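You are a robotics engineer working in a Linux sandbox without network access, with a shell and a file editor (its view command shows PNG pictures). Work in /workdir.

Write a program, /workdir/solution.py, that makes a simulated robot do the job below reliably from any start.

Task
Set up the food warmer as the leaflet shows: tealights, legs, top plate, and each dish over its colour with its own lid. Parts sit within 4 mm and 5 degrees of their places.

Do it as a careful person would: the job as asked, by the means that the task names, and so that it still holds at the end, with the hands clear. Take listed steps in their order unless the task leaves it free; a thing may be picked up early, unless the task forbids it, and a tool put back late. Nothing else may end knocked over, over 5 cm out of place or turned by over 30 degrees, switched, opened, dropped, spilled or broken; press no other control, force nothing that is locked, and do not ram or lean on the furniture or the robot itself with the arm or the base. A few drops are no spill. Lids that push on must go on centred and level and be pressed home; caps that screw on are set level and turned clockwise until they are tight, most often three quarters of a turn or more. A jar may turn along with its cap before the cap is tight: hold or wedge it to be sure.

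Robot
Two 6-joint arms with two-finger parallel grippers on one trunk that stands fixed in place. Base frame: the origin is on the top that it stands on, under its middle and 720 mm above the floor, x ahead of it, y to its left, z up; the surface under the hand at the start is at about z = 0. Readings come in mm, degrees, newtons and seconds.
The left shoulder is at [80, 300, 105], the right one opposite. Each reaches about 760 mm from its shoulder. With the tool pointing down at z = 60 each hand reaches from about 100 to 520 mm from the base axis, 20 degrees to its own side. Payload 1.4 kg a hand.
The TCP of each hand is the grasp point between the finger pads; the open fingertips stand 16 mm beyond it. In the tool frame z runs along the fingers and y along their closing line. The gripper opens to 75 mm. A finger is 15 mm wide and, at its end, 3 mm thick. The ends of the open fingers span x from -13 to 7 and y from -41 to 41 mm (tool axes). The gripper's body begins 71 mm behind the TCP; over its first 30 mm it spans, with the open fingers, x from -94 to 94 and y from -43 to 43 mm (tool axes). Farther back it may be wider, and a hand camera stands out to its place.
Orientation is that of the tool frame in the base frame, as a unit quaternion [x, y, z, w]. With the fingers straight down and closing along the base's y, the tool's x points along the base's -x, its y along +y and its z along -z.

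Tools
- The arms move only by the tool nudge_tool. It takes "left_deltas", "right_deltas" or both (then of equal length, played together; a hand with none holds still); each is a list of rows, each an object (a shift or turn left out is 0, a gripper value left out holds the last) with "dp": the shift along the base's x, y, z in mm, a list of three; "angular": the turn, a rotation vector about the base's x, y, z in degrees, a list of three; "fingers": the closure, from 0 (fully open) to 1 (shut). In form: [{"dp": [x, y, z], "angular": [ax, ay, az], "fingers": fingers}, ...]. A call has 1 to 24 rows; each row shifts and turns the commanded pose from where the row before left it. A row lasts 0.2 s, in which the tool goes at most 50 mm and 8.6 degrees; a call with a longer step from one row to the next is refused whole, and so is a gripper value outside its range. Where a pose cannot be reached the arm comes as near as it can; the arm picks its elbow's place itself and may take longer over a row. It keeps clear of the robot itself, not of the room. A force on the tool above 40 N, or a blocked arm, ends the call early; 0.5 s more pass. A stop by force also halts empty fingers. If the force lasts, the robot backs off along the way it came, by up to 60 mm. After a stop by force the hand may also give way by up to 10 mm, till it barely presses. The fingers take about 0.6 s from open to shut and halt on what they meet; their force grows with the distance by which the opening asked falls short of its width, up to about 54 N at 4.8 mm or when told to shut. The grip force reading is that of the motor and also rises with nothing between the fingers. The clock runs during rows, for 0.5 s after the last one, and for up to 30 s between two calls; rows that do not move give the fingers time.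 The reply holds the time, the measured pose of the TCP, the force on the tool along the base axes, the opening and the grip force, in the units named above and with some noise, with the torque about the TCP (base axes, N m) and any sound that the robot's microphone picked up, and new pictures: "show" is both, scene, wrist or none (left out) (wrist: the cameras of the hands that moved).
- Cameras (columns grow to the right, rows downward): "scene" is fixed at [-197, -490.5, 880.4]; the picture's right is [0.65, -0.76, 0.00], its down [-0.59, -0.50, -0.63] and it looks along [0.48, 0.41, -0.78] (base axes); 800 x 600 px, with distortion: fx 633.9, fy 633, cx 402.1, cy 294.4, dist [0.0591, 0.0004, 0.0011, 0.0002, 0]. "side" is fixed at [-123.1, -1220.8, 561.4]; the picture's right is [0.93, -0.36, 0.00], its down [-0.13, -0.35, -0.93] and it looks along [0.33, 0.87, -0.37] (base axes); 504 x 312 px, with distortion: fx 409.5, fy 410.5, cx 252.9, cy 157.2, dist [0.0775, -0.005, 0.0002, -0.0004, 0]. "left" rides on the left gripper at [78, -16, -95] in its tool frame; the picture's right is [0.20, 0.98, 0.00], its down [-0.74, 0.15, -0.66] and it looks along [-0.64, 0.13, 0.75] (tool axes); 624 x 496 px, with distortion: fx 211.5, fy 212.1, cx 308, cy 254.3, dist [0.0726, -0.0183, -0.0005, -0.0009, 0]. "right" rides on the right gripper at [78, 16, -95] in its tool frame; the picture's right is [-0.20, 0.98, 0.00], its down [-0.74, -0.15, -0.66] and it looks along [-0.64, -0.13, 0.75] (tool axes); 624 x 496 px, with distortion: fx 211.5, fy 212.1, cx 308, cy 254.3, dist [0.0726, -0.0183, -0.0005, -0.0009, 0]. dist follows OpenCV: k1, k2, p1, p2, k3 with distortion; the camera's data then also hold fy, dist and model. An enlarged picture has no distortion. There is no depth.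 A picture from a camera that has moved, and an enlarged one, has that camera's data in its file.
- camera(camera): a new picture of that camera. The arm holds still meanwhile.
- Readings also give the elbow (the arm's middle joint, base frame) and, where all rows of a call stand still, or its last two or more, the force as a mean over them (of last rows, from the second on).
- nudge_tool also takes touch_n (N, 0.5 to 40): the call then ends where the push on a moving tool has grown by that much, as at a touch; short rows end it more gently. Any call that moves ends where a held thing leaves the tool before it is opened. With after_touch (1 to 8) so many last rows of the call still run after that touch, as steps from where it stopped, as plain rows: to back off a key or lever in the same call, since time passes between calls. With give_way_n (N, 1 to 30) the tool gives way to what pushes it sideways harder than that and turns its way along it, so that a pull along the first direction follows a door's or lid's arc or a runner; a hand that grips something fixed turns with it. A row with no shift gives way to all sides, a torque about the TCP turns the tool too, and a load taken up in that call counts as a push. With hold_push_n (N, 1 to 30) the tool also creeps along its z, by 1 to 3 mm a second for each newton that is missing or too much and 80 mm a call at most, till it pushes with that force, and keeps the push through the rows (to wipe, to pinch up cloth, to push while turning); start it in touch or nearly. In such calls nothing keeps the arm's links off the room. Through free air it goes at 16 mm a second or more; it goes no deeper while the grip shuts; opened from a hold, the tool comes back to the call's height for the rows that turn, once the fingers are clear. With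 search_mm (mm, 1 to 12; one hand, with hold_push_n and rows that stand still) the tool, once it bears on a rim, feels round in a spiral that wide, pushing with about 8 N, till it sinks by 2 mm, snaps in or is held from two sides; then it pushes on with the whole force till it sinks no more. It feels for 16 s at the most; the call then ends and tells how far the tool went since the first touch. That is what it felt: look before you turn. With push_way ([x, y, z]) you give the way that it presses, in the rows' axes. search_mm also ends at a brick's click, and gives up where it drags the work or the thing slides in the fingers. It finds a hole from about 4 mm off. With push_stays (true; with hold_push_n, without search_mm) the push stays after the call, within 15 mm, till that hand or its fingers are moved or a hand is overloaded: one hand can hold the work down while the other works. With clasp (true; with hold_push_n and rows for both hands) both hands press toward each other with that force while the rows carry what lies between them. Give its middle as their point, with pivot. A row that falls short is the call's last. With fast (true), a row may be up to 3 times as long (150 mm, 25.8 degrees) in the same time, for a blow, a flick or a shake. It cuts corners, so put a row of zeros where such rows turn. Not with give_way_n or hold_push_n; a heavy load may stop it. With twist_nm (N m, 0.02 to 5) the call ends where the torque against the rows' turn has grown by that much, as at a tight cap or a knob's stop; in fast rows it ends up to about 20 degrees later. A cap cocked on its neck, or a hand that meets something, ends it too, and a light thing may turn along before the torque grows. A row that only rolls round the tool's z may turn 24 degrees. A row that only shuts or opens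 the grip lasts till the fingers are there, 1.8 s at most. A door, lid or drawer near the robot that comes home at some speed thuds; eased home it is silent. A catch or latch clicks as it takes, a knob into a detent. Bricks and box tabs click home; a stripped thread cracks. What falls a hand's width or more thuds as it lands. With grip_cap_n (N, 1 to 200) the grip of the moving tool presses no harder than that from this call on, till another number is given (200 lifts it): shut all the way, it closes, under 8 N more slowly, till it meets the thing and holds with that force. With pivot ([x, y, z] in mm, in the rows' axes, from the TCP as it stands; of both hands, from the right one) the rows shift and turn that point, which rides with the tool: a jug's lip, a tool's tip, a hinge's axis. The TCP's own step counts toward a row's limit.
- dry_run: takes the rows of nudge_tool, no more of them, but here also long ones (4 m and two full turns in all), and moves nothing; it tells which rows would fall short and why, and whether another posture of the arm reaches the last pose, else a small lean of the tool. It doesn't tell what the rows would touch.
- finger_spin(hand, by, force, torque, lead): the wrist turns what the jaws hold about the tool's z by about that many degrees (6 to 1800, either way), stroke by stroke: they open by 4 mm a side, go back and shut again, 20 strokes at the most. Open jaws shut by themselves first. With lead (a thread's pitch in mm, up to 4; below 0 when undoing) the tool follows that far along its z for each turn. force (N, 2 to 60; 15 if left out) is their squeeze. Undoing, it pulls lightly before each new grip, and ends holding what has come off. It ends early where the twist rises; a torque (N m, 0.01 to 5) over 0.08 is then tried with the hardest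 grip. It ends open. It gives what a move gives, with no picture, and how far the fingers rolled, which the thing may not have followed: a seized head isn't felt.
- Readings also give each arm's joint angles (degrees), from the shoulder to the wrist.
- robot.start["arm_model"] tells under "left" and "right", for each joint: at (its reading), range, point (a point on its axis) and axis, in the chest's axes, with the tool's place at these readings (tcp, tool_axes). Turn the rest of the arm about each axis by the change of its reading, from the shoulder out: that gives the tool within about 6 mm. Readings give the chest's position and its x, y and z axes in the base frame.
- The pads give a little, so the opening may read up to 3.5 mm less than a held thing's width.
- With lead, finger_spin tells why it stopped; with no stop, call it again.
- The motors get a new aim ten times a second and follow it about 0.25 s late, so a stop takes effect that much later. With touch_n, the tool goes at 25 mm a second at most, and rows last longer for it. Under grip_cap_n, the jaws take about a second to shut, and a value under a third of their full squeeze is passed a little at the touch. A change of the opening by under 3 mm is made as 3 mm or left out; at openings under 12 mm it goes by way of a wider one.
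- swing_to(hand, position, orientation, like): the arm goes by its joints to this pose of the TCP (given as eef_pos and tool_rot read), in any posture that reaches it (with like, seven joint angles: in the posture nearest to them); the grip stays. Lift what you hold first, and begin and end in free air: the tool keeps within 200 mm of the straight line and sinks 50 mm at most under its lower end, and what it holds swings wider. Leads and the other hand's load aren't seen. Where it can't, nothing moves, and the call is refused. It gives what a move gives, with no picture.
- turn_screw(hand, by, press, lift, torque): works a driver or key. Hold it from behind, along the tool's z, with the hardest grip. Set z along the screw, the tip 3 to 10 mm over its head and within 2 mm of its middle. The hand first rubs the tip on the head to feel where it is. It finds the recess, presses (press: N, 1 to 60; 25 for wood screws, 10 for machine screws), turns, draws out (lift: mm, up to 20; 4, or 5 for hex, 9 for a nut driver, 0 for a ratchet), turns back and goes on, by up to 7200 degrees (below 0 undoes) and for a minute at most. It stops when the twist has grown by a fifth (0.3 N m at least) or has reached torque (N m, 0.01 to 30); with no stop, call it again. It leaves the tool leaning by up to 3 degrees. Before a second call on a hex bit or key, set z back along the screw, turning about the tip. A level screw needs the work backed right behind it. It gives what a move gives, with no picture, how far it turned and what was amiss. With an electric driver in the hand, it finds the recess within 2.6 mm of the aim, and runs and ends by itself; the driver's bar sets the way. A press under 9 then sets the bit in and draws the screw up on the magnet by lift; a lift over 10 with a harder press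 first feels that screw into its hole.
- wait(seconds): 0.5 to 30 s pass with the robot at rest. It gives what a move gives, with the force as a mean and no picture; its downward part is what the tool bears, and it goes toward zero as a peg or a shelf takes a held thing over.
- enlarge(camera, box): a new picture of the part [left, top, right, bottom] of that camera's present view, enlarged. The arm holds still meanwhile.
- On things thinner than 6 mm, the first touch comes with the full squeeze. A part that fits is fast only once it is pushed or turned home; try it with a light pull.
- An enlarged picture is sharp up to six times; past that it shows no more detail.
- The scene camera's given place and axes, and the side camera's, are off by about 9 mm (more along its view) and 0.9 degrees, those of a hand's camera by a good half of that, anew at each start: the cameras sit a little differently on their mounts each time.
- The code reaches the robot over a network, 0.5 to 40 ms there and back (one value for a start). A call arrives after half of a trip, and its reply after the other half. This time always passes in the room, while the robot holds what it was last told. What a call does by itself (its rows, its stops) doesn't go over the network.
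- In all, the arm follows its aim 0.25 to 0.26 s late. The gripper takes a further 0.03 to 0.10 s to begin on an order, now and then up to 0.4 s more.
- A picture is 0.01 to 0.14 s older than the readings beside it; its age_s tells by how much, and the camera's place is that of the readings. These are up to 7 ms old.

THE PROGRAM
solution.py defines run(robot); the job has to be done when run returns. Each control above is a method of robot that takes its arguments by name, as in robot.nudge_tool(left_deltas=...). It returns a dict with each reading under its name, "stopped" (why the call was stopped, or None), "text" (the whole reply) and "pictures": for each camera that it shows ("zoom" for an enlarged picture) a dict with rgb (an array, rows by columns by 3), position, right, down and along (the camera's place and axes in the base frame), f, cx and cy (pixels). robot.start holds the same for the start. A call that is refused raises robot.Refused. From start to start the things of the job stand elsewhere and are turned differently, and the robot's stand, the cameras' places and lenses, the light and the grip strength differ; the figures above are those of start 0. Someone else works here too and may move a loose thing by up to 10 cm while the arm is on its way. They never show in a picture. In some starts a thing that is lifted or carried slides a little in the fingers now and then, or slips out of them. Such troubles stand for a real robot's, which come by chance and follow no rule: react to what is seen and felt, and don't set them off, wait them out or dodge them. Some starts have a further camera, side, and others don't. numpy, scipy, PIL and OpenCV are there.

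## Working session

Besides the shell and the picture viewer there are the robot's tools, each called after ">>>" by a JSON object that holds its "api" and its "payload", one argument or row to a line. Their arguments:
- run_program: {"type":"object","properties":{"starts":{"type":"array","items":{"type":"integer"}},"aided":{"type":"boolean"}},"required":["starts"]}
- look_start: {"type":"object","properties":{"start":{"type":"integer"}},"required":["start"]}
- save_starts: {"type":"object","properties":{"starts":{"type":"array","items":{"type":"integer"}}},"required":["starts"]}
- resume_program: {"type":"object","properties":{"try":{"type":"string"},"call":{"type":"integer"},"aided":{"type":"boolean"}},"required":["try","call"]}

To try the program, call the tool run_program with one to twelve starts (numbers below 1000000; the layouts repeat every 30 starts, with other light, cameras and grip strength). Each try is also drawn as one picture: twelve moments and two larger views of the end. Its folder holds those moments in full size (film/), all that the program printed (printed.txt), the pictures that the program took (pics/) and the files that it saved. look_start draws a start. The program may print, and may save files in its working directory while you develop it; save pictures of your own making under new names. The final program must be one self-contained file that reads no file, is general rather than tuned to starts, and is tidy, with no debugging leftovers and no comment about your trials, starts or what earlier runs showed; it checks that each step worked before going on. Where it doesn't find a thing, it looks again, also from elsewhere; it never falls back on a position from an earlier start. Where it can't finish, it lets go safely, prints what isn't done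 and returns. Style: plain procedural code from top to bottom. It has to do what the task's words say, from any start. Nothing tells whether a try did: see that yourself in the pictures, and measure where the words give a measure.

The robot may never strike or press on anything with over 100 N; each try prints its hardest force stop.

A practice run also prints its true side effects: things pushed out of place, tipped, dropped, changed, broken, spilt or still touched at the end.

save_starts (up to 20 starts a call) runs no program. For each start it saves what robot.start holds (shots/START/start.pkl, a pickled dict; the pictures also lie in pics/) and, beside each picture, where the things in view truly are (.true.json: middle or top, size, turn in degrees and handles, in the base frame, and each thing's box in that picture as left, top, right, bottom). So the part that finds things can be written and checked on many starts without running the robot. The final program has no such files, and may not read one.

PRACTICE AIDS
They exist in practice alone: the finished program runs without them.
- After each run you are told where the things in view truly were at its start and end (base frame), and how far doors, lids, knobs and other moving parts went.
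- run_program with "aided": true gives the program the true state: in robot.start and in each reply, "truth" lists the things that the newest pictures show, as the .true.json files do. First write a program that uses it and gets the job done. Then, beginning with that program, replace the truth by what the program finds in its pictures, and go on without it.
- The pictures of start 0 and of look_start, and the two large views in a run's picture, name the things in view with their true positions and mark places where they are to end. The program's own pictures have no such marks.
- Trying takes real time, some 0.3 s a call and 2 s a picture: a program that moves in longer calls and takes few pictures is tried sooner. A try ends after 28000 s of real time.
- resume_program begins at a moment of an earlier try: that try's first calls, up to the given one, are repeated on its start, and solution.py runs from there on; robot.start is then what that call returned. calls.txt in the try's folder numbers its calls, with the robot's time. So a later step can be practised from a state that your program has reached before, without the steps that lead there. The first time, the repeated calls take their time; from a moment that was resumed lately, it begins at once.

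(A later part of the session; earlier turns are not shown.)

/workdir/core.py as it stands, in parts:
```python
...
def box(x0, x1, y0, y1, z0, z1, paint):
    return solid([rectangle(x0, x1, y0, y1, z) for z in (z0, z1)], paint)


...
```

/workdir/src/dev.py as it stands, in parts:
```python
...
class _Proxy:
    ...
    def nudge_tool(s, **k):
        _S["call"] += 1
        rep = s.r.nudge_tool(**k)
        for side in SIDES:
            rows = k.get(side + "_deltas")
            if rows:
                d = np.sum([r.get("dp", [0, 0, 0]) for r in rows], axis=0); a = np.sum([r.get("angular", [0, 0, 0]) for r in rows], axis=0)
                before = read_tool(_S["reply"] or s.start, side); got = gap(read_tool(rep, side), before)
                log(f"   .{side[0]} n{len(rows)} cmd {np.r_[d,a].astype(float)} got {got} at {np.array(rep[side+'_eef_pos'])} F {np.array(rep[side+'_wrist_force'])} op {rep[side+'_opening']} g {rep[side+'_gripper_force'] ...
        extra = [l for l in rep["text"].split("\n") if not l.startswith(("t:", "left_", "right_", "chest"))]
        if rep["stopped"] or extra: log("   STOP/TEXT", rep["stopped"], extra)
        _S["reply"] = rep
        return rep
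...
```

View /workdir/runs/007_start0/film.png

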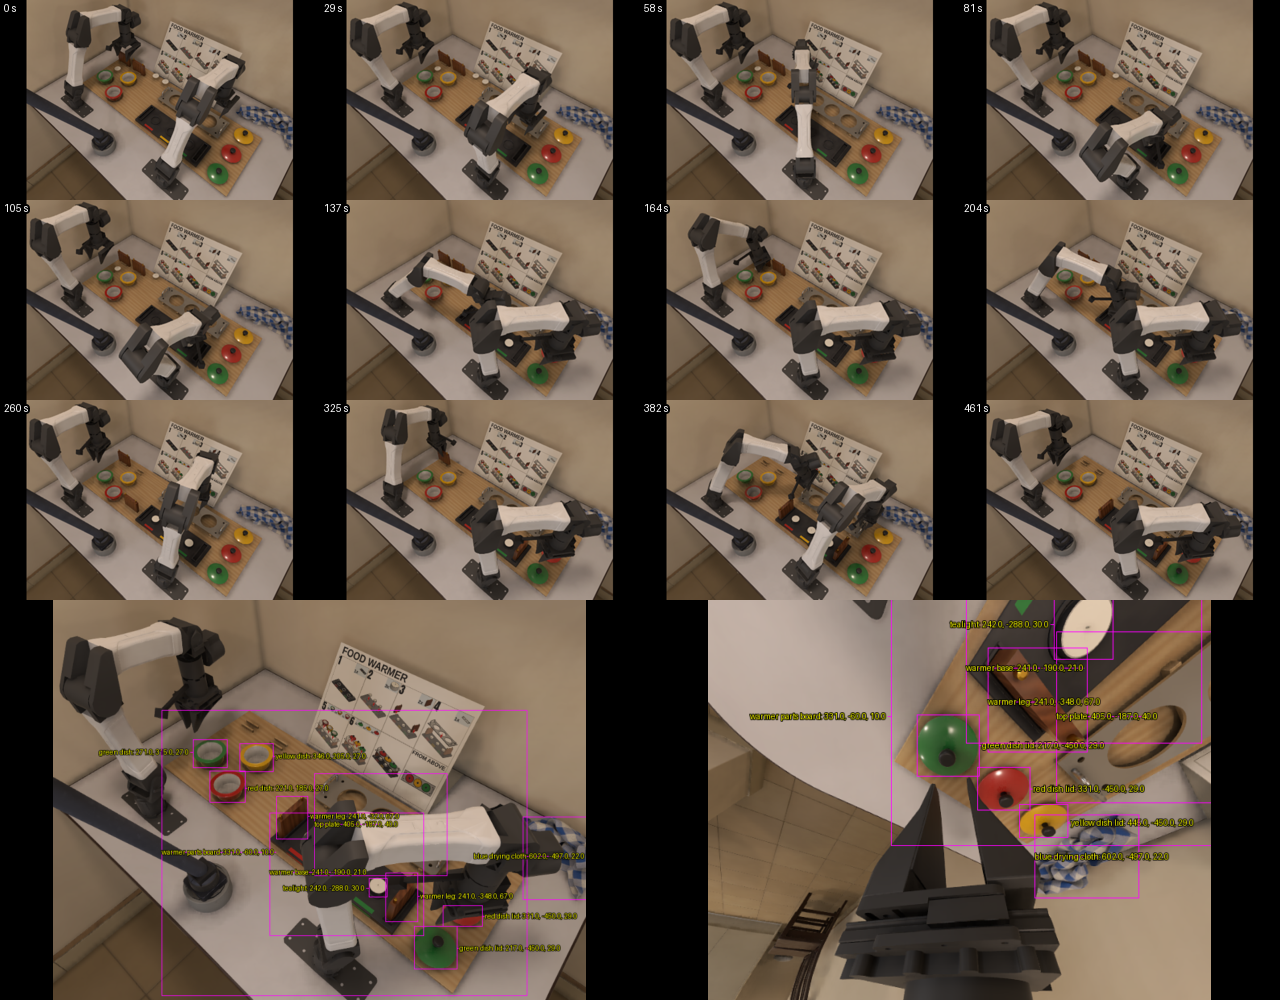

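```bash
cd /workdir && sed -i 's/if not l.startswith(("t:", "left_", "right_", "chest"))/if not l.startswith(("t:", "left_", "right_", "chest", "left joints allow", "right joints allow"))/' src/dev.py && grep -v "joints allow" runs/007_start0/log.txt | awk '/INSTALL plate/,0' | sed -n 1,42p | cut -c1-200; grep -E "LET_GO|INSTALLED|seated" runs/007_start0/log.txt | cut -c1-150
```

```text
[233] INSTALL plate
[233] PICK plate left at [408.3 -17.   54.8] lean 28 roll 43; right at [ 409.8 -361.    54.6] lean 8 roll 10
[234]    .l n3 cmd [0. 0. 0. 0. 0. 0.] got [-0.1  0.2  0.3  0.   0.   0. ] at [241.2 -31.9 110. ] F [ 0.2 -0.1  0.1] op 24.6 g 0.0 t 351.0
[234]    .r n3 cmd [0. 0. 0. 0. 0. 0.] got [0.  0.1 0.  0.  0.  0. ] at [ 212.8 -424.9  161.1] F [-0.7  0.1  0.1] op 24.6 g 0.1 t 351.0
[235]    .l n18 cmd [165.2  15.5  -6.7   0.2 -28.6   0.5] got [162.8  15.7  -6.    0.  -28.2   0.1] at [404.  -16.2 104. ] F [-0.4  1.2 -0.4] op 24.6 g 0.0 t 355.1
[236]    .l n3 cmd [  2.4  -0.3 -15.    0.2  -0.4  -0. ] got [  3.7  -0.6 -14.6   0.   -0.7  -0.1] at [407.7 -16.8  89.4] F [-0.1 -0.2  1.1] op 24.6 g 0.1 t 356.2
[237]    .r n22 cmd [194.8  63.6 -72.1  -2.5  -7.4  40.1] got [193.4  63.  -69.9  -2.8  -7.7  39.3] at [ 406.2 -361.9   91.2] F [-1.9  1.1 -0.9] op 24.6 g 0.0 t 361.1
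[238]    .r n2 cmd [ 1.3  0.6 -6.2  0.2  0.2  0.7] got [ 2.6 -0.4 -4.2  0.2 -0.   0.8] at [ 408.8 -362.3   87. ] F [-1.   0.6  0. ] op 24.6 g 0.0 t 362.0
[240]       locate cam change [-1.7 -0.8  0.2  0.2  0.1 -0.3] [ 0.3  0.5  1.2 -0.  -0.  -0.2] board:140/0.57 plate:288/0.91 redlid:53/0.84 yellowlid:52/0.89
[240]    look plate [ 409.4 -188.7   20. ] yaw 0.1 tilt 0.0 change [ 0.4  0.3  0.  -0.   0.  -0.1] TRUE [406.0, -190.0] foot 20.0 yaw -90.0 tilt 0 cpu 0.2
[240] SETTLE 
[241]    .l n3 cmd [ 1.1  0.7 -7.3 -0.  -0.  -0. ] got [ 1.   0.1 -7.3  0.  -0.1  0. ] at [408.7 -16.6  82. ] F [ 0.2 -0.8  0.4] op 24.6 g 0.1 t 363.3
[241]    .r n3 cmd [-1.7  1.6 -8.9 -0.   0.   0. ] got [-1.2  2.  -9.7  0.1  0.   0.1] at [ 407.6 -360.3   77.3] F [-0.2  0.4  0.1] op 24.6 g 0.0 t 363.3
[241]    settled [ 0.1  0.6 -0.   0.1 -0.   0.3] [-0.5 -0.4  0.8 -0.1 -0.1 -0.2]
[242]    .l n6 cmd [  0.1   0.5 -24.    0.1  -0.    0.3] got [  0.7  -2.8 -13.3  -1.   -0.4   0.2] at [409.4 -19.4  68.7] F [ 1.7 -1.5  5. ] op 24.6 g 0.1 t 365.1
[242]    .r n6 cmd [ -0.7  -0.3 -23.1  -0.1  -0.1  -0.2] got [ -0.2   0.1 -24.2  -0.1  -0.2  -0. ] at [ 407.4 -360.2   53.1] F [ 0.7 -0.3  0.9] op 24.6 g 0.1 t 365.1
[242] SETTLE 
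[243]    .l n4 cmd [ -0.5   3.3 -12.7   1.1   0.3   0. ] got [-0.3 -1.  -0.6 -1.2 -0.1 -0.4] at [409.1 -20.4  68.1] F [ 1.7 -1.1  9.3] op 24.6 g 0.1 t 366.4
[243]    .r n4 cmd [-0.6 -0.4 -0.9  0.  -0.  -0. ] got [-1.   0.7 -1.9 -0.   0.2  0. ] at [ 406.4 -359.5   51.2] F [-2.4  0.4 -0.3] op 24.6 g 0.1 t 366.4
[244]    .l n4 cmd [ -0.2   4.3 -12.1   2.3   0.5   0.4] got [-0.9  0.5 -2.6  0.4  0.8  0.2] at [408.2 -19.9  65.5] F [ 0.7 -0.8 12.5] op 24.6 g 0.0 t 367.7
[244]    .r n4 cmd [ 0.4 -1.1  1.   0.  -0.  -0. ] got [-0.2 -1.5  0.2  0.   0.  -0.1] at [ 406.2 -361.    51.4] F [-0.5  0.2 -0.9] op 24.6 g 0.1 t 367.7
[244] !!!! plate: something is in the hand's way
[244] PICK plate left at [409.1 -16.7  54.8] lean 28 roll 42; right at [ 409.8 -360.7   54.7] lean 8 roll 10
[245]    .l n3 cmd [0. 0. 0. 0. 0. 0.] got [0.  0.1 0.  0.  0.  0. ] at [408.2 -19.8  65.5] F [-0.6  1.5 11.6] op 24.6 g 0.0 t 369.0
[245]    .r n3 cmd [0. 0. 0. 0. 0. 0.] got [0.  0.  0.1 0.  0.  0. ] at [ 406.2 -361.    51.5] F [-1.1  1.   0.5] op 24.6 g 0.1 t 369.0
[246]    .l n5 cmd [ 0.5  3.9 36.7  1.9 -0.4  0.2] got [ 2.6 11.5  7.9  5.8 -0.6  1.2] at [410.8  -8.3  73.4] F [-0.2  1.3  0.1] op 24.6 g 0.5 t 370.6
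[247]    .l n4 cmd [-2.  -7.7 14.5 -3.9  0.2 -1. ] got [-3.9 -3.1  5.5 -1.8  0.8 -0.8] at [406.9 -11.4  78.9] F [ 0.4 -0.6  0.3] op 24.6 g 0.2 t 371.9
[248]    .r n5 cmd [ 0.9  0.3 36.6  0.  -0.1 -0. ] got [ 0.3 -0.2 33.7  0.1  0.5  0.1] at [ 406.6 -361.2   85.2] F [-0.3  0.6 -0.9] op 24.6 g 0.1 t 373.4
[249]    .r n2 cmd [ 0.6  0.5 -1.1 -0.1 -0.6 -0.2] got [ 2.4 -0.2  0.6 -0.4 -0.9 -0.3] at [ 409.  -361.4   85.8] F [ 2.4 -0.2  0.1] op 24.6 g 0.0 t 374.3
[251]       locate cam change [-0.2  0.  -0.4  0.1 -0.1 -0. ] [-0.   0.3 -0.3  0.  -0.   0. ] board:140/0.56 plate:287/0.92 yellowdish:6/1.00 redlid:52/0.85 yellowlid:53/0.94
[251]    look plate [ 408.9 -187.5   20. ] yaw 0.4 tilt 0.0 change [-0.5  1.2  0.  -0.   0.   0.3] TRUE [406.0, -189.0] foot 20.0 yaw -90.0 tilt 0 cpu 0.2
[251] SETTLE 
[252]    .l n3 cmd [ 0.4 -3.6  3.4 -2.1 -0.5  0.1] got [ 0.  -4.3  5.3 -2.1 -0.4 -0. ] at [406.9 -15.6  84.2] F [-0.6  0.3 -0.9] op 24.6 g 0.0 t 375.6
[252]    .r n3 cmd [-1.5  1.8 -7.3 -0.   0.   0. ] got [-2.3  2.  -8.1  0.1  0.1 -0.1] at [ 406.7 -359.4   77.7] F [ 1.7 -1.   0.9] op 24.6 g 0.0 t 375.6
[252]    settled [ 0.4  0.7 -1.9 -0.  -0.2  0.1] [ 0.8 -0.2  0.8  0.2  0.2  0.5]
[253]    .l n7 cmd [  0.5   0.6 -25.9  -0.   -0.2   0.1] got [  0.5  -2.9 -15.3  -1.8  -0.4  -0.2] at [407.4 -18.5  68.9] F [ 3.1 -3.1  3.1] op 24.6 g 0.0 t 377.6
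[253]    .r n7 cmd [  0.5  -0.2 -23.1   0.2   0.2   0.4] got [  0.3   0.2 -19.6   0.1  -0.2   0.5] at [ 407.  -359.2   58.1] F [-0.7 -0.3  0. ] op 24.6 g 0.0 t 377.6
[253] SETTLE 
[254]    .l n4 cmd [  0.    3.5 -12.6   1.8   0.2   0.3] got [-0.9 -0.3 -1.1  0.1  0.1 -0.1] at [406.5 -18.8  67.8] F [ 0.3 -0.7  7.1] op 24.6 g 0.0 t 378.9
[254]    .r n4 cmd [ 0.2 -0.4 -5.6  0.  -0.  -0. ] got [ 0.8 -0.1 -5.5 -0.  -0.1  0.1] at [ 407.8 -359.3   52.6] F [-0.3 -0.4  0.2] op 24.6 g 0.0 t 378.9
[255]    .l n4 cmd [  0.9   3.8 -11.5   1.7   0.1   0.4] got [-0.3  0.  -1.3 -0.1  0.3  0.1] at [406.2 -18.8  66.5] F [ 0.7  0.9 11. ] op 24.6 g 0.0 t 380.2
[255]    .r n4 cmd [-0.6 -0.3 -0.1  0.  -0.  -0. ] got [-0.9 -0.6 -1.3 -0.   0.1  0. ] at [ 406.9 -359.9   51.3] F [0.2 0.4 0.6] op 24.6 g 0.0 t 380.2
[65] LET_GO tealight 3 [ 244.1 -287.6   23. ] yaw 48.4 tilt 0.1 right at [ 242.1 -291.7   45.7] lean 26 roll 58
[68]    seated? tealight 3 True [1. 1. 1.]
[68]    seated? tealight 3 True [ 1. -0.  0.]
[68] INSTALLED tealight 3 True
[90] LET_GO tealight 2 [ 242.9 -190.    22.4] yaw -77.9 tilt 0.4 left at [ 242.1 -187.3   45.6] lean 23 roll -2
[93]    seated? tealight 2 True [0.5 0.5 1.3]
[93]    seated? tealight 2 True [ 0.5 -0.   0. ]
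[93] INSTALLED tealight 2 True
[131] LET_GO tealight 1 [243.3 -92.   23.5] yaw -47.8 tilt 0.3 left at [242.8 -90.   44.9] lean 12 roll -7
[134]    seated? tealight 1 True [0.2 0.6 0.8]
[134]    seated? tealight 1 True [ 0.2 -0.   0. ]
[134] INSTALLED tealight 1 True
[160] LET_GO leg 1 [230.2  60.2   8.6] yaw -90.3 tilt 0.1 left at [230.   60.9  69.2] lean 1 roll -35
[163]    seated? leg 1 True [0.3 0.3 0.7]
[197] LET_GO leg 1 [ 244.4 -347.5   21.8] yaw -180.0 tilt 0.2 right at [ 244.2 -347.2   84.7] lean 8 roll 15
[200]    seated? leg 1 True [0.5 0.2 0.4]
[200]    seated? leg 1 True [ 0.5 -0.   0.2]
[200] INSTALLED leg 1 True
[230] LET_GO leg 2 [243.6 -32.6  23.4] yaw -180.0 tilt 0.4 left at [243.1 -32.4  82.3] lean 1 roll 62
[233]    seated? leg 2 True [0.4 0.3 0.1]
[233]    seated? leg 2 True [ 0.4 -0.   0. ]
[233] INSTALLED leg 2 True
[316] INSTALLED plate False
```

View /workdir/runs/007_start0/ov/0045_right.jpg

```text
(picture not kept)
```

```bash
cd /workdir && grep -v "joints allow" runs/007_start0/log.txt | awk '/INSTALL tealight 2/,/INSTALL plate/' | grep -E "look |PUT_DOWN|LET_GO|cmd \[ *[-0-9. ]+ -(8|9|1[0-9])\.[0-9] +[-0-9. ]+\] got|slack 1 " | sed 's/ cpu.*//; s/ op .*//; s/change.*TRUE/TRUE/' | cut -c1-150 | head -70
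```

```text
[70]    .r n5 cmd [-10.5 -18.6  14.3   0.5   4.  -14.6] got [ -9.9 -19.1  14.4   0.7   3.7 -14.5] at [ 212.8 -423.4  159.3] F [-1.3  1.6 -0.3]
[72]    .l n24 cmd [ 175.  -139.1  -31.     3.   -16.8   -3.3] got [ 174.2 -138.   -29.5    2.8  -17.    -2.8] at [432.1 198.6 130.7] F [ 2.  -1.3  1.
[75]    look tealight 2 [475.  113.7   8. ] yaw -0.0 tilt 0.0 TRUE [473.0, 112.0] foot 8.0 yaw -90.0 tilt 0
[77]    .l n5 cmd [ -0.4  -0.  -16.8  -0.2  -0.7   0.2] got [ -0.5   0.2 -18.2  -0.   -0.8   0.2] at [470.4 112.9  30.6] F [-0.5  0.  -0.5]
[80]       refit tealight 2 slack 1 support 0.65 change [-0.1 -0.2 -0.2  0.  -0.3 -0. ]
[80]    look tealight 2 [472.1 115.6  21.9] yaw -0.1 tilt 0.5 TRUE [470.0, 114.0] foot 22.0 yaw -90.0 tilt 1
[80] PUT_DOWN tealight 2 seat [ 244.7 -188.7   21.9] yaw 0.0 tilt 0.0
[84]       refit tealight 2 slack 1 support 1.00 change [-0.3  0.1 -0.  -0.7 -0.4 -0. ]
[84]    look base [ 243.5 -189.9    7.9] yaw 0.2 tilt 0.0 TRUE [241.0, -190.0] foot 8.0 yaw -90.0 tilt 0
[84]    look tealight 2 [ 247.  -187.5   27.4] yaw -78.0 tilt 0.7 TRUE [245.0, -188.0] foot 26.0 yaw -168.0 tilt 1
[87]       refit tealight 2 slack 1 support 1.00 change [-0.2  0.1 -0.  -0.1 -0.1  0. ]
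[87]    look base [ 243.3 -189.9    7.9] yaw 0.3 tilt 0.0 TRUE [241.0, -190.0] foot 8.0 yaw -90.0 tilt 0
[87]    look tealight 2 [ 243.9 -190.    32.7] yaw -77.9 tilt 0.3 TRUE [242.0, -190.0] foot 32.0 yaw -168.0 tilt 1
[90]    .l n5 cmd [ 0.1 -0.  -8.6  0.   0.2  0.2] got [-0.4  0.  -6.2 -0.2 -0.1  0. ] at [ 239.3 -188.1   51.5] F [ 0.3 -2.4  2.3]
[90] LET_GO tealight 2 [ 242.9 -190.    22.4] yaw -77.9 tilt 0.4 left at [ 242.1 -187.3   45.6] lean 23 roll -2
[93]       refit tealight 2 slack 1 support 1.00 change [ 0.5  0.5  0.5 -1.3  0.   0. ]
[93]    look base [ 243.5 -190.     7.9] yaw 0.3 tilt 0.0 TRUE [241.0, -190.0] foot 8.0 yaw -90.0 tilt 0
[93]    look tealight 2 [ 243.4 -189.5   22.4] yaw -77.9 tilt 1.3 TRUE [241.0, -190.0] foot 22.0 yaw -168.0 tilt 0
[98]    look tealight 1 [372.  326.7   8. ] yaw 0.0 tilt 0.0 TRUE [371.0, 325.0] foot 8.0 yaw -90.0 tilt 0
[99]    .l n4 cmd [  0.7   1.  -12.6   0.   -0.    0. ] got [  0.5   1.4 -12.1   0.   -0.   -0.1] at [370.  326.4  48.1] F [ 0.  -0.8  0.6]
[104]       refit tealight 1 slack 1 support 0.48 change [-0.  -0.4  0.   0.1  0.1  0. ]
[104]    look tealight 1 [371.9 326.8  24.2] yaw 0.1 tilt 0.5 TRUE [371.0, 326.0] foot 24.0 yaw -90.0 tilt 0
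[104] PUT_DOWN tealight 1 seat [243.  -92.   21.9] yaw 0.3 tilt 0.0
[106]    .l n9 cmd [-91.1 -97.5 -11.7  -0.2   0.1 -12.4] got [-90.5 -99.1 -11.6  -0.6  -0.3 -12.1] at [240.8 -90.2  60.4] F [ 1.5 -3.8  0.8]
[111]       refit tealight 1 slack 1 support 0.93 change [-0.6  0.3 -0.2 -0.8 -0.5  0. ]
[111]    look base [ 243.5 -190.5    7.9] yaw 0.2 tilt 0.0 TRUE [241.0, -190.0] foot 8.0 yaw -90.0 tilt 0
[111]    look tealight 1 [243.5 -91.3  29.3] yaw -48.0 tilt 0.5 TRUE [242.0, -92.0] foot 28.0 yaw -138.0 tilt 1
[126]       refit tealight 1 slack 1 support 0.88 change [ 0.2 -0.1  0.2 -0.   0.2 -0. ]
[126]    look base [ 243.6 -190.2    7.9] yaw 0.2 tilt 0.0 TRUE [241.0, -190.0] foot 8.0 yaw -90.0 tilt 0
[126]    look tealight 1 [242.6 -92.5  33.4] yaw -47.8 tilt 0.3 TRUE [241.0, -93.0] foot 32.0 yaw -138.0 tilt 1
[131]    .l n5 cmd [ 0.1 -0.1 -9.6 -0.2 -0.2  0.2] got [ 0.1  0.2 -6.  -0.5 -0.2  0.1] at [240.3 -90.1  48.6] F [ 1.  -1.7  2. ]
[131] LET_GO tealight 1 [243.3 -92.   23.5] yaw -47.8 tilt 0.3 left at [242.8 -90.   44.9] lean 12 roll -7
[134]       refit tealight 1 slack 1 support 1.00 change [ 0.1 -0.2  0.6 -0.8 -0.2  0. ]
[134]    look base [ 243.6 -190.     7.9] yaw 0.2 tilt 0.0 TRUE [241.0, -190.0] foot 8.0 yaw -90.0 tilt 0
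[134]    look tealight 1 [243.3 -92.2  22.6] yaw -47.8 tilt 0.8 TRUE [241.0, -93.0] foot 22.0 yaw -138.0 tilt 0
[139]    look leg 1 [442.9 217.2   8. ] yaw -89.9 tilt 0.0 TRUE [441.0, 215.0] foot 8.0 yaw 0.0 tilt 0
[140]    .l n3 cmd [ -0.7   1.7 -10.5  -0.   -0.    0. ] got [-0.4  0.7 -9.6 -0.  -0.  -0.2] at [441.4 215.8 117.3] F [ 6.  -3.2  2.4]
[145]       refit leg 1 slack 1 support 0.60 change [-1.5  0.3  0.1  0.6  1.1 -0.3]
[145]    look leg 1 [441.3 218.2  23.9] yaw -90.3 tilt 1.4 TRUE [441.0, 215.0] foot 24.0 yaw 0.0 tilt 0
[145] PUT_DOWN leg 1 spot [230.  60.   8.] yaw 90.0 tilt 0.0
[148]    .l n4 cmd [ -0.8   0.2 -18.2  -0.3  -0.1  -0. ] got [ -0.7   1.5 -16.9  -0.8  -0.3  -0.2] at [226.3  62.3  78.1] F [ 0.7 -0.7 -0.6]
[154]       refit leg 1 slack 1 support 0.46 change [ 0.4  0.   0.   0.  -0.6 -0. ]
[154]    look leg 1 [229.9  59.9  13.6] yaw -89.9 tilt 0.4 TRUE [228.0, 58.0] foot 13.0 yaw 0.0 tilt 1
[160] LET_GO leg 1 [230.2  60.2   8.6] yaw -90.3 tilt 0.1 left at [230.   60.9  69.2] lean 1 roll -35
[163]       refit leg 1 slack 1 support 0.53 change [ 0.1 -0.4  0.3  0.2  0.4 -0.3]
[163]    look leg 1 [230.3  59.8   8.3] yaw -90.5 tilt 0.5 TRUE [228.0, 58.0] foot 8.0 yaw -1.0 tilt 0
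[167]    .r n24 cmd [137.5 188.  -18.3   0.4  -3.8  64.7] got [136.6 187.3 -18.4   0.2  -3.7  64.4] at [ 350.3 -236.9  141.6] F [ 1.5  0.8 -0.2]
[168]    .r n24 cmd [-117.8  292.5  -18.2    3.3   -2.3   64.7] got [-118.   291.7  -16.7    3.8   -2.4   64.7] at [232.3  54.8 124.9] F [0.4 0.8 1.2]
[170]    look leg 1 [230.1  58.6   8. ] yaw -90.3 tilt 0.0 TRUE [228.0, 58.0] foot 8.0 yaw -1.0 tilt 0
[182]       refit leg 1 slack 1 support 0.67 change [0.6 0.1 0.2 0.2 0.3 0.1]
[182]    look leg 1 [230.2  58.6  26.7] yaw -90.0 tilt 0.5 TRUE [228.0, 58.0] foot 27.0 yaw -1.0 tilt 1
[182] PUT_DOWN leg 1 seat [ 244.2 -347.6   21.9] yaw 0.2 tilt 0.0
[184]    .r n14 cmd [ -72.8 -108.9   -8.4   -0.3    0.   -32.4] got [ -73.  -108.9   -8.2   -0.7   -0.2  -32.4] at [ 241.8 -342.2  112.8] F [ 1.8  0.3
[185]    .r n3 cmd [ 0.1 -2.3 -8.7  0.3  0.4 -0.7] got [ 0.2 -3.4 -7.6  0.1  0.1 -0.9] at [ 242.  -345.6  105.2] F [0.3 0.4 0. ]
[192]       refit leg 1 slack 1 support 0.78 change [-0.1  0.3  0.3 -0.2  0.1 -0.4]
[192]    look base [ 243.7 -189.5    7.9] yaw 0.3 tilt 0.0 TRUE [241.0, -190.0] foot 8.0 yaw -90.0 tilt 0
[192]    look leg 1 [ 245.3 -346.3   42.2] yaw 179.4 tilt 0.4 TRUE [241.0, -346.0] foot 42.0 yaw -91.0 tilt 0
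[197] LET_GO leg 1 [ 244.4 -347.5   21.8] yaw -180.0 tilt 0.2 right at [ 244.2 -347.2   84.7] lean 8 roll 15
[200]       refit leg 1 slack 1 support 0.75 change [-0.2 -0.   0.2 -0.2 -0.3  0.1]
[200]    look base [ 243.9 -189.4    7.9] yaw 0.3 tilt 0.0 TRUE [241.0, -190.0] foot 8.0 yaw -90.0 tilt 0
[200]    look leg 1 [ 244.2 -347.5   22.1] yaw -179.9 tilt 0.4 TRUE [241.0, -348.0] foot 22.0 yaw -90.0 tilt 0
[206]    look leg 2 [442.3 339.4   8. ] yaw -89.8 tilt 0.0 TRUE [441.0, 338.0] foot 8.0 yaw 0.0 tilt 0
[207]    .l n3 cmd [-0.6 -0.9 -9.1 -0.   0.   0. ] got [ -0.6  -1.1 -10.6  -0.1   0.2  -0. ] at [442.1 337.2 116.4] F [0.5 0.1 0.2]
[213]       refit leg 2 slack 1 support 0.61 change [-0.5 -0.2  0.1 -0.2 -0.9 -0.3]
[213]    look leg 2 [442.1 339.   25.1] yaw -90.1 tilt 0.6 TRUE [440.0, 338.0] foot 25.0 yaw 0.0 tilt 0
[213] PUT_DOWN leg 2 seat [243.  -31.4  21.9] yaw 0.3 tilt 0.0
[216]    .l n3 cmd [ -1.5  -0.6 -10.1   0.5  -0.1  -0.4] got [ -1.1  -0.5 -10.2   0.3  -0.3  -0.3] at [240.1 -31.1 100.3] F [ 0.9 -0.1  0.7]
[223]       refit leg 2 slack 1 support 0.88 change [ 0.8  0.8 -0.1  0.5 -0.6 -0.3]
[223]    look base [ 244.  -189.5    7.9] yaw 0.2 tilt 0.0 TRUE [241.0, -190.0] foot 8.0 yaw -90.0 tilt 0
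[223]    look leg 2 [243.4 -31.1  36.8] yaw 179.8 tilt 1.5 TRUE [241.0, -33.0] foot 35.0 yaw -90.0 tilt 1
```

```bash
cd /workdir && ls runs/007_start0/ov | tr '\n' ' '
```

```text
0025_right.jpg 0032_right.jpg 0038_right.jpg 0045_right.jpg 0051_right.jpg 0059_right.jpg 0068_right.jpg 0075_left.jpg 0080_left.jpg 0084_left.jpg 0087_left.jpg 0093_left.jpg 0098_left.jpg 0104_left.jpg 0111_left.jpg 0126_left.jpg 0134_left.jpg 0139_left.jpg 0145_left.jpg 0154_left.jpg 0163_left.jpg 0170_right.jpg 0182_right.jpg 0192_right.jpg 0200_right.jpg 0206_left.jpg 0213_left.jpg 0223_left.jpg 0233_left.jpg 0239_left.jpg 0240_right.jpg 0250_left.jpg 0251_right.jpg 0263_left.jpg 0264_right.jpg 0274_left.jpg 0275_right.jpg 0286_left.jpg 0287_right.jpg 0299_left.jpg 0300_right.jpg 0311_left.jpg 0312_right.jpg 
```

```bash
cd /workdir && cat > crops.py <<'EOF'
import sys,cv2,glob,numpy as np
run=sys.argv[1];box=[int(v) for v in sys.argv[2].split(',')];cols=int(sys.argv[3]);ims=[]
for n in sys.argv[4:]:
    f=glob.glob(f'runs/{run}*/ov/{int(n):04d}_*.jpg')[0];im=cv2.imread(f)[box[1]:box[3],box[0]:box[2]].copy()
    cv2.putText(im,n,(5,25),0,0.8,(0,255,255),2);ims.append(im)
while len(ims)%cols: ims.append(np.zeros_like(ims[0]))
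im=np.vstack([np.hstack(ims[i:i+cols]) for i in range(0,len(ims),cols)])
k=min(1,1500/im.shape[1]);cv2.imwrite('tmp/c.png',cv2.resize(im,None,fx=k,fy=k,interpolation=cv2.INTER_AREA))
EOF
python3 crops.py 007 370,150,870,700 3 32 104 126 154 192 223; grep -v "joints allow" runs/007_start0/log.txt | awk '/^\[112\]/,/^\[126\]/' | sed 's/ op .*//' | cut -c1-150
```

```text
[112]    .l n2 cmd [-0.2 -1.2 -0.3 -0.1  0.4  0.2] got [-1.5 -0.5 -2.6  0.3  0.2 -0.1] at [238.6 -90.3  51.6] F [-1.6  1.5 -0.6]
[113]    .l n2 cmd [ 1.3 -0.7  2.3 -0.4  0.2  0.3] got [ 1.7 -1.9  1.7 -0.4  0.1  0.2] at [240.3 -92.2  53.3] F [-0.8  1.6 -1.4]
[114]    .l n2 cmd [-0.5  1.2  0.6 -0.  -0.   0. ] got [-0.3  0.2  0.1  0.   0.   0. ] at [240.  -92.   53.4] F [-0.4 -0.5  0. ]
[115]    .l n2 cmd [-0.2  1.   0.5 -0.  -0.   0. ] got [ 0.9  1.  -0.2  0.1  0.1  0.2] at [240.9 -91.   53.2] F [ 1.9 -7.2  0.9]
[116]    .l n2 cmd [-1.  -0.   0.7  0.   0.  -0. ] got [-1.9  0.   0.1  0.1  0.1 -0.2] at [239.  -91.   53.3] F [ 1.5 -3.8  1.2]
[117]    .l n2 cmd [ 0.9 -0.1  0.6 -0.  -0.   0. ] got [ 0.6  1.2 -0.5  0.3  0.1  0.2] at [239.6 -89.8  52.8] F [-0.4  0.  -0.9]
[117]    settled [ 0.3 -1.2  1.1 -0.5 -0.1 -0.1]
[118]    .l n5 cmd [ 0.3 -1.2 -7.9 -0.5 -0.1 -0.1] got [-0.1 -0.4 -1.9 -0.9 -0.3  0.2] at [239.5 -90.2  50.9] F [ 0.6 -2.2  2. ]
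[119]    .l n4 cmd [-0.  0. 13. -0. -0. -0.] got [-0.2 -0.1  7.4  0.2  0.   0.1] at [239.3 -90.3  58.3] F [-0.8  0.7 -1. ]
[119] SETTLE 
[120]    .l n2 cmd [ 0.5 -0.6 -0.4 -0.  -0.   0. ] got [ 1.1 -0.4  0.8 -0.2 -0.1  0.1] at [240.4 -90.7  59.1] F [-1.2  1.6 -0.2]
[121]    .l n2 cmd [-0.5 -0.3 -1.2  0.5  0.2 -0.4] got [ 1.2 -1.3  0.7  0.5  0.2 -0.3] at [241.6 -92.   59.8] F [-0.9  1.3 -1.5]
[122]    .l n2 cmd [-1.8  1.  -1.9  0.   0.  -0. ] got [-2.   0.7 -3.5  0.2  0.  -0.1] at [239.6 -91.3  56.3] F [-0.1 -1.  -0.1]
[123]    .l n2 cmd [ 0.3  0.3  1.6 -0.  -0.   0. ] got [-0.4  0.4  0.1  0.1  0.1 -0.2] at [239.2 -90.9  56.4] F [ 1.2 -0.6 -0.6]
[124]    .l n2 cmd [ 0.7 -0.2  1.5 -0.  -0.   0. ] got [0.6 0.2 2.1 0.  0.  0.2] at [239.8 -90.7  58.5] F [-0.1  1.1 -0.1]
[125]    .l n2 cmd [ 0.1 -0.4 -0.6  0.   0.  -0. ] got [-0.1 -0.1  0.   0.   0.   0. ] at [239.7 -90.8  58.5] F [-0.2  1.  -0.9]
[125]    settled [ 0.2 -0.2 -0.6 -0.2 -0.1 -0.1]
[126]       locate cam change [-0.5 -0.1 -0.5  0.1 -0.1 -0.1] board:45/1.00 base:178/0.99 plate:104/0.81 tealight2:5/1.00
```

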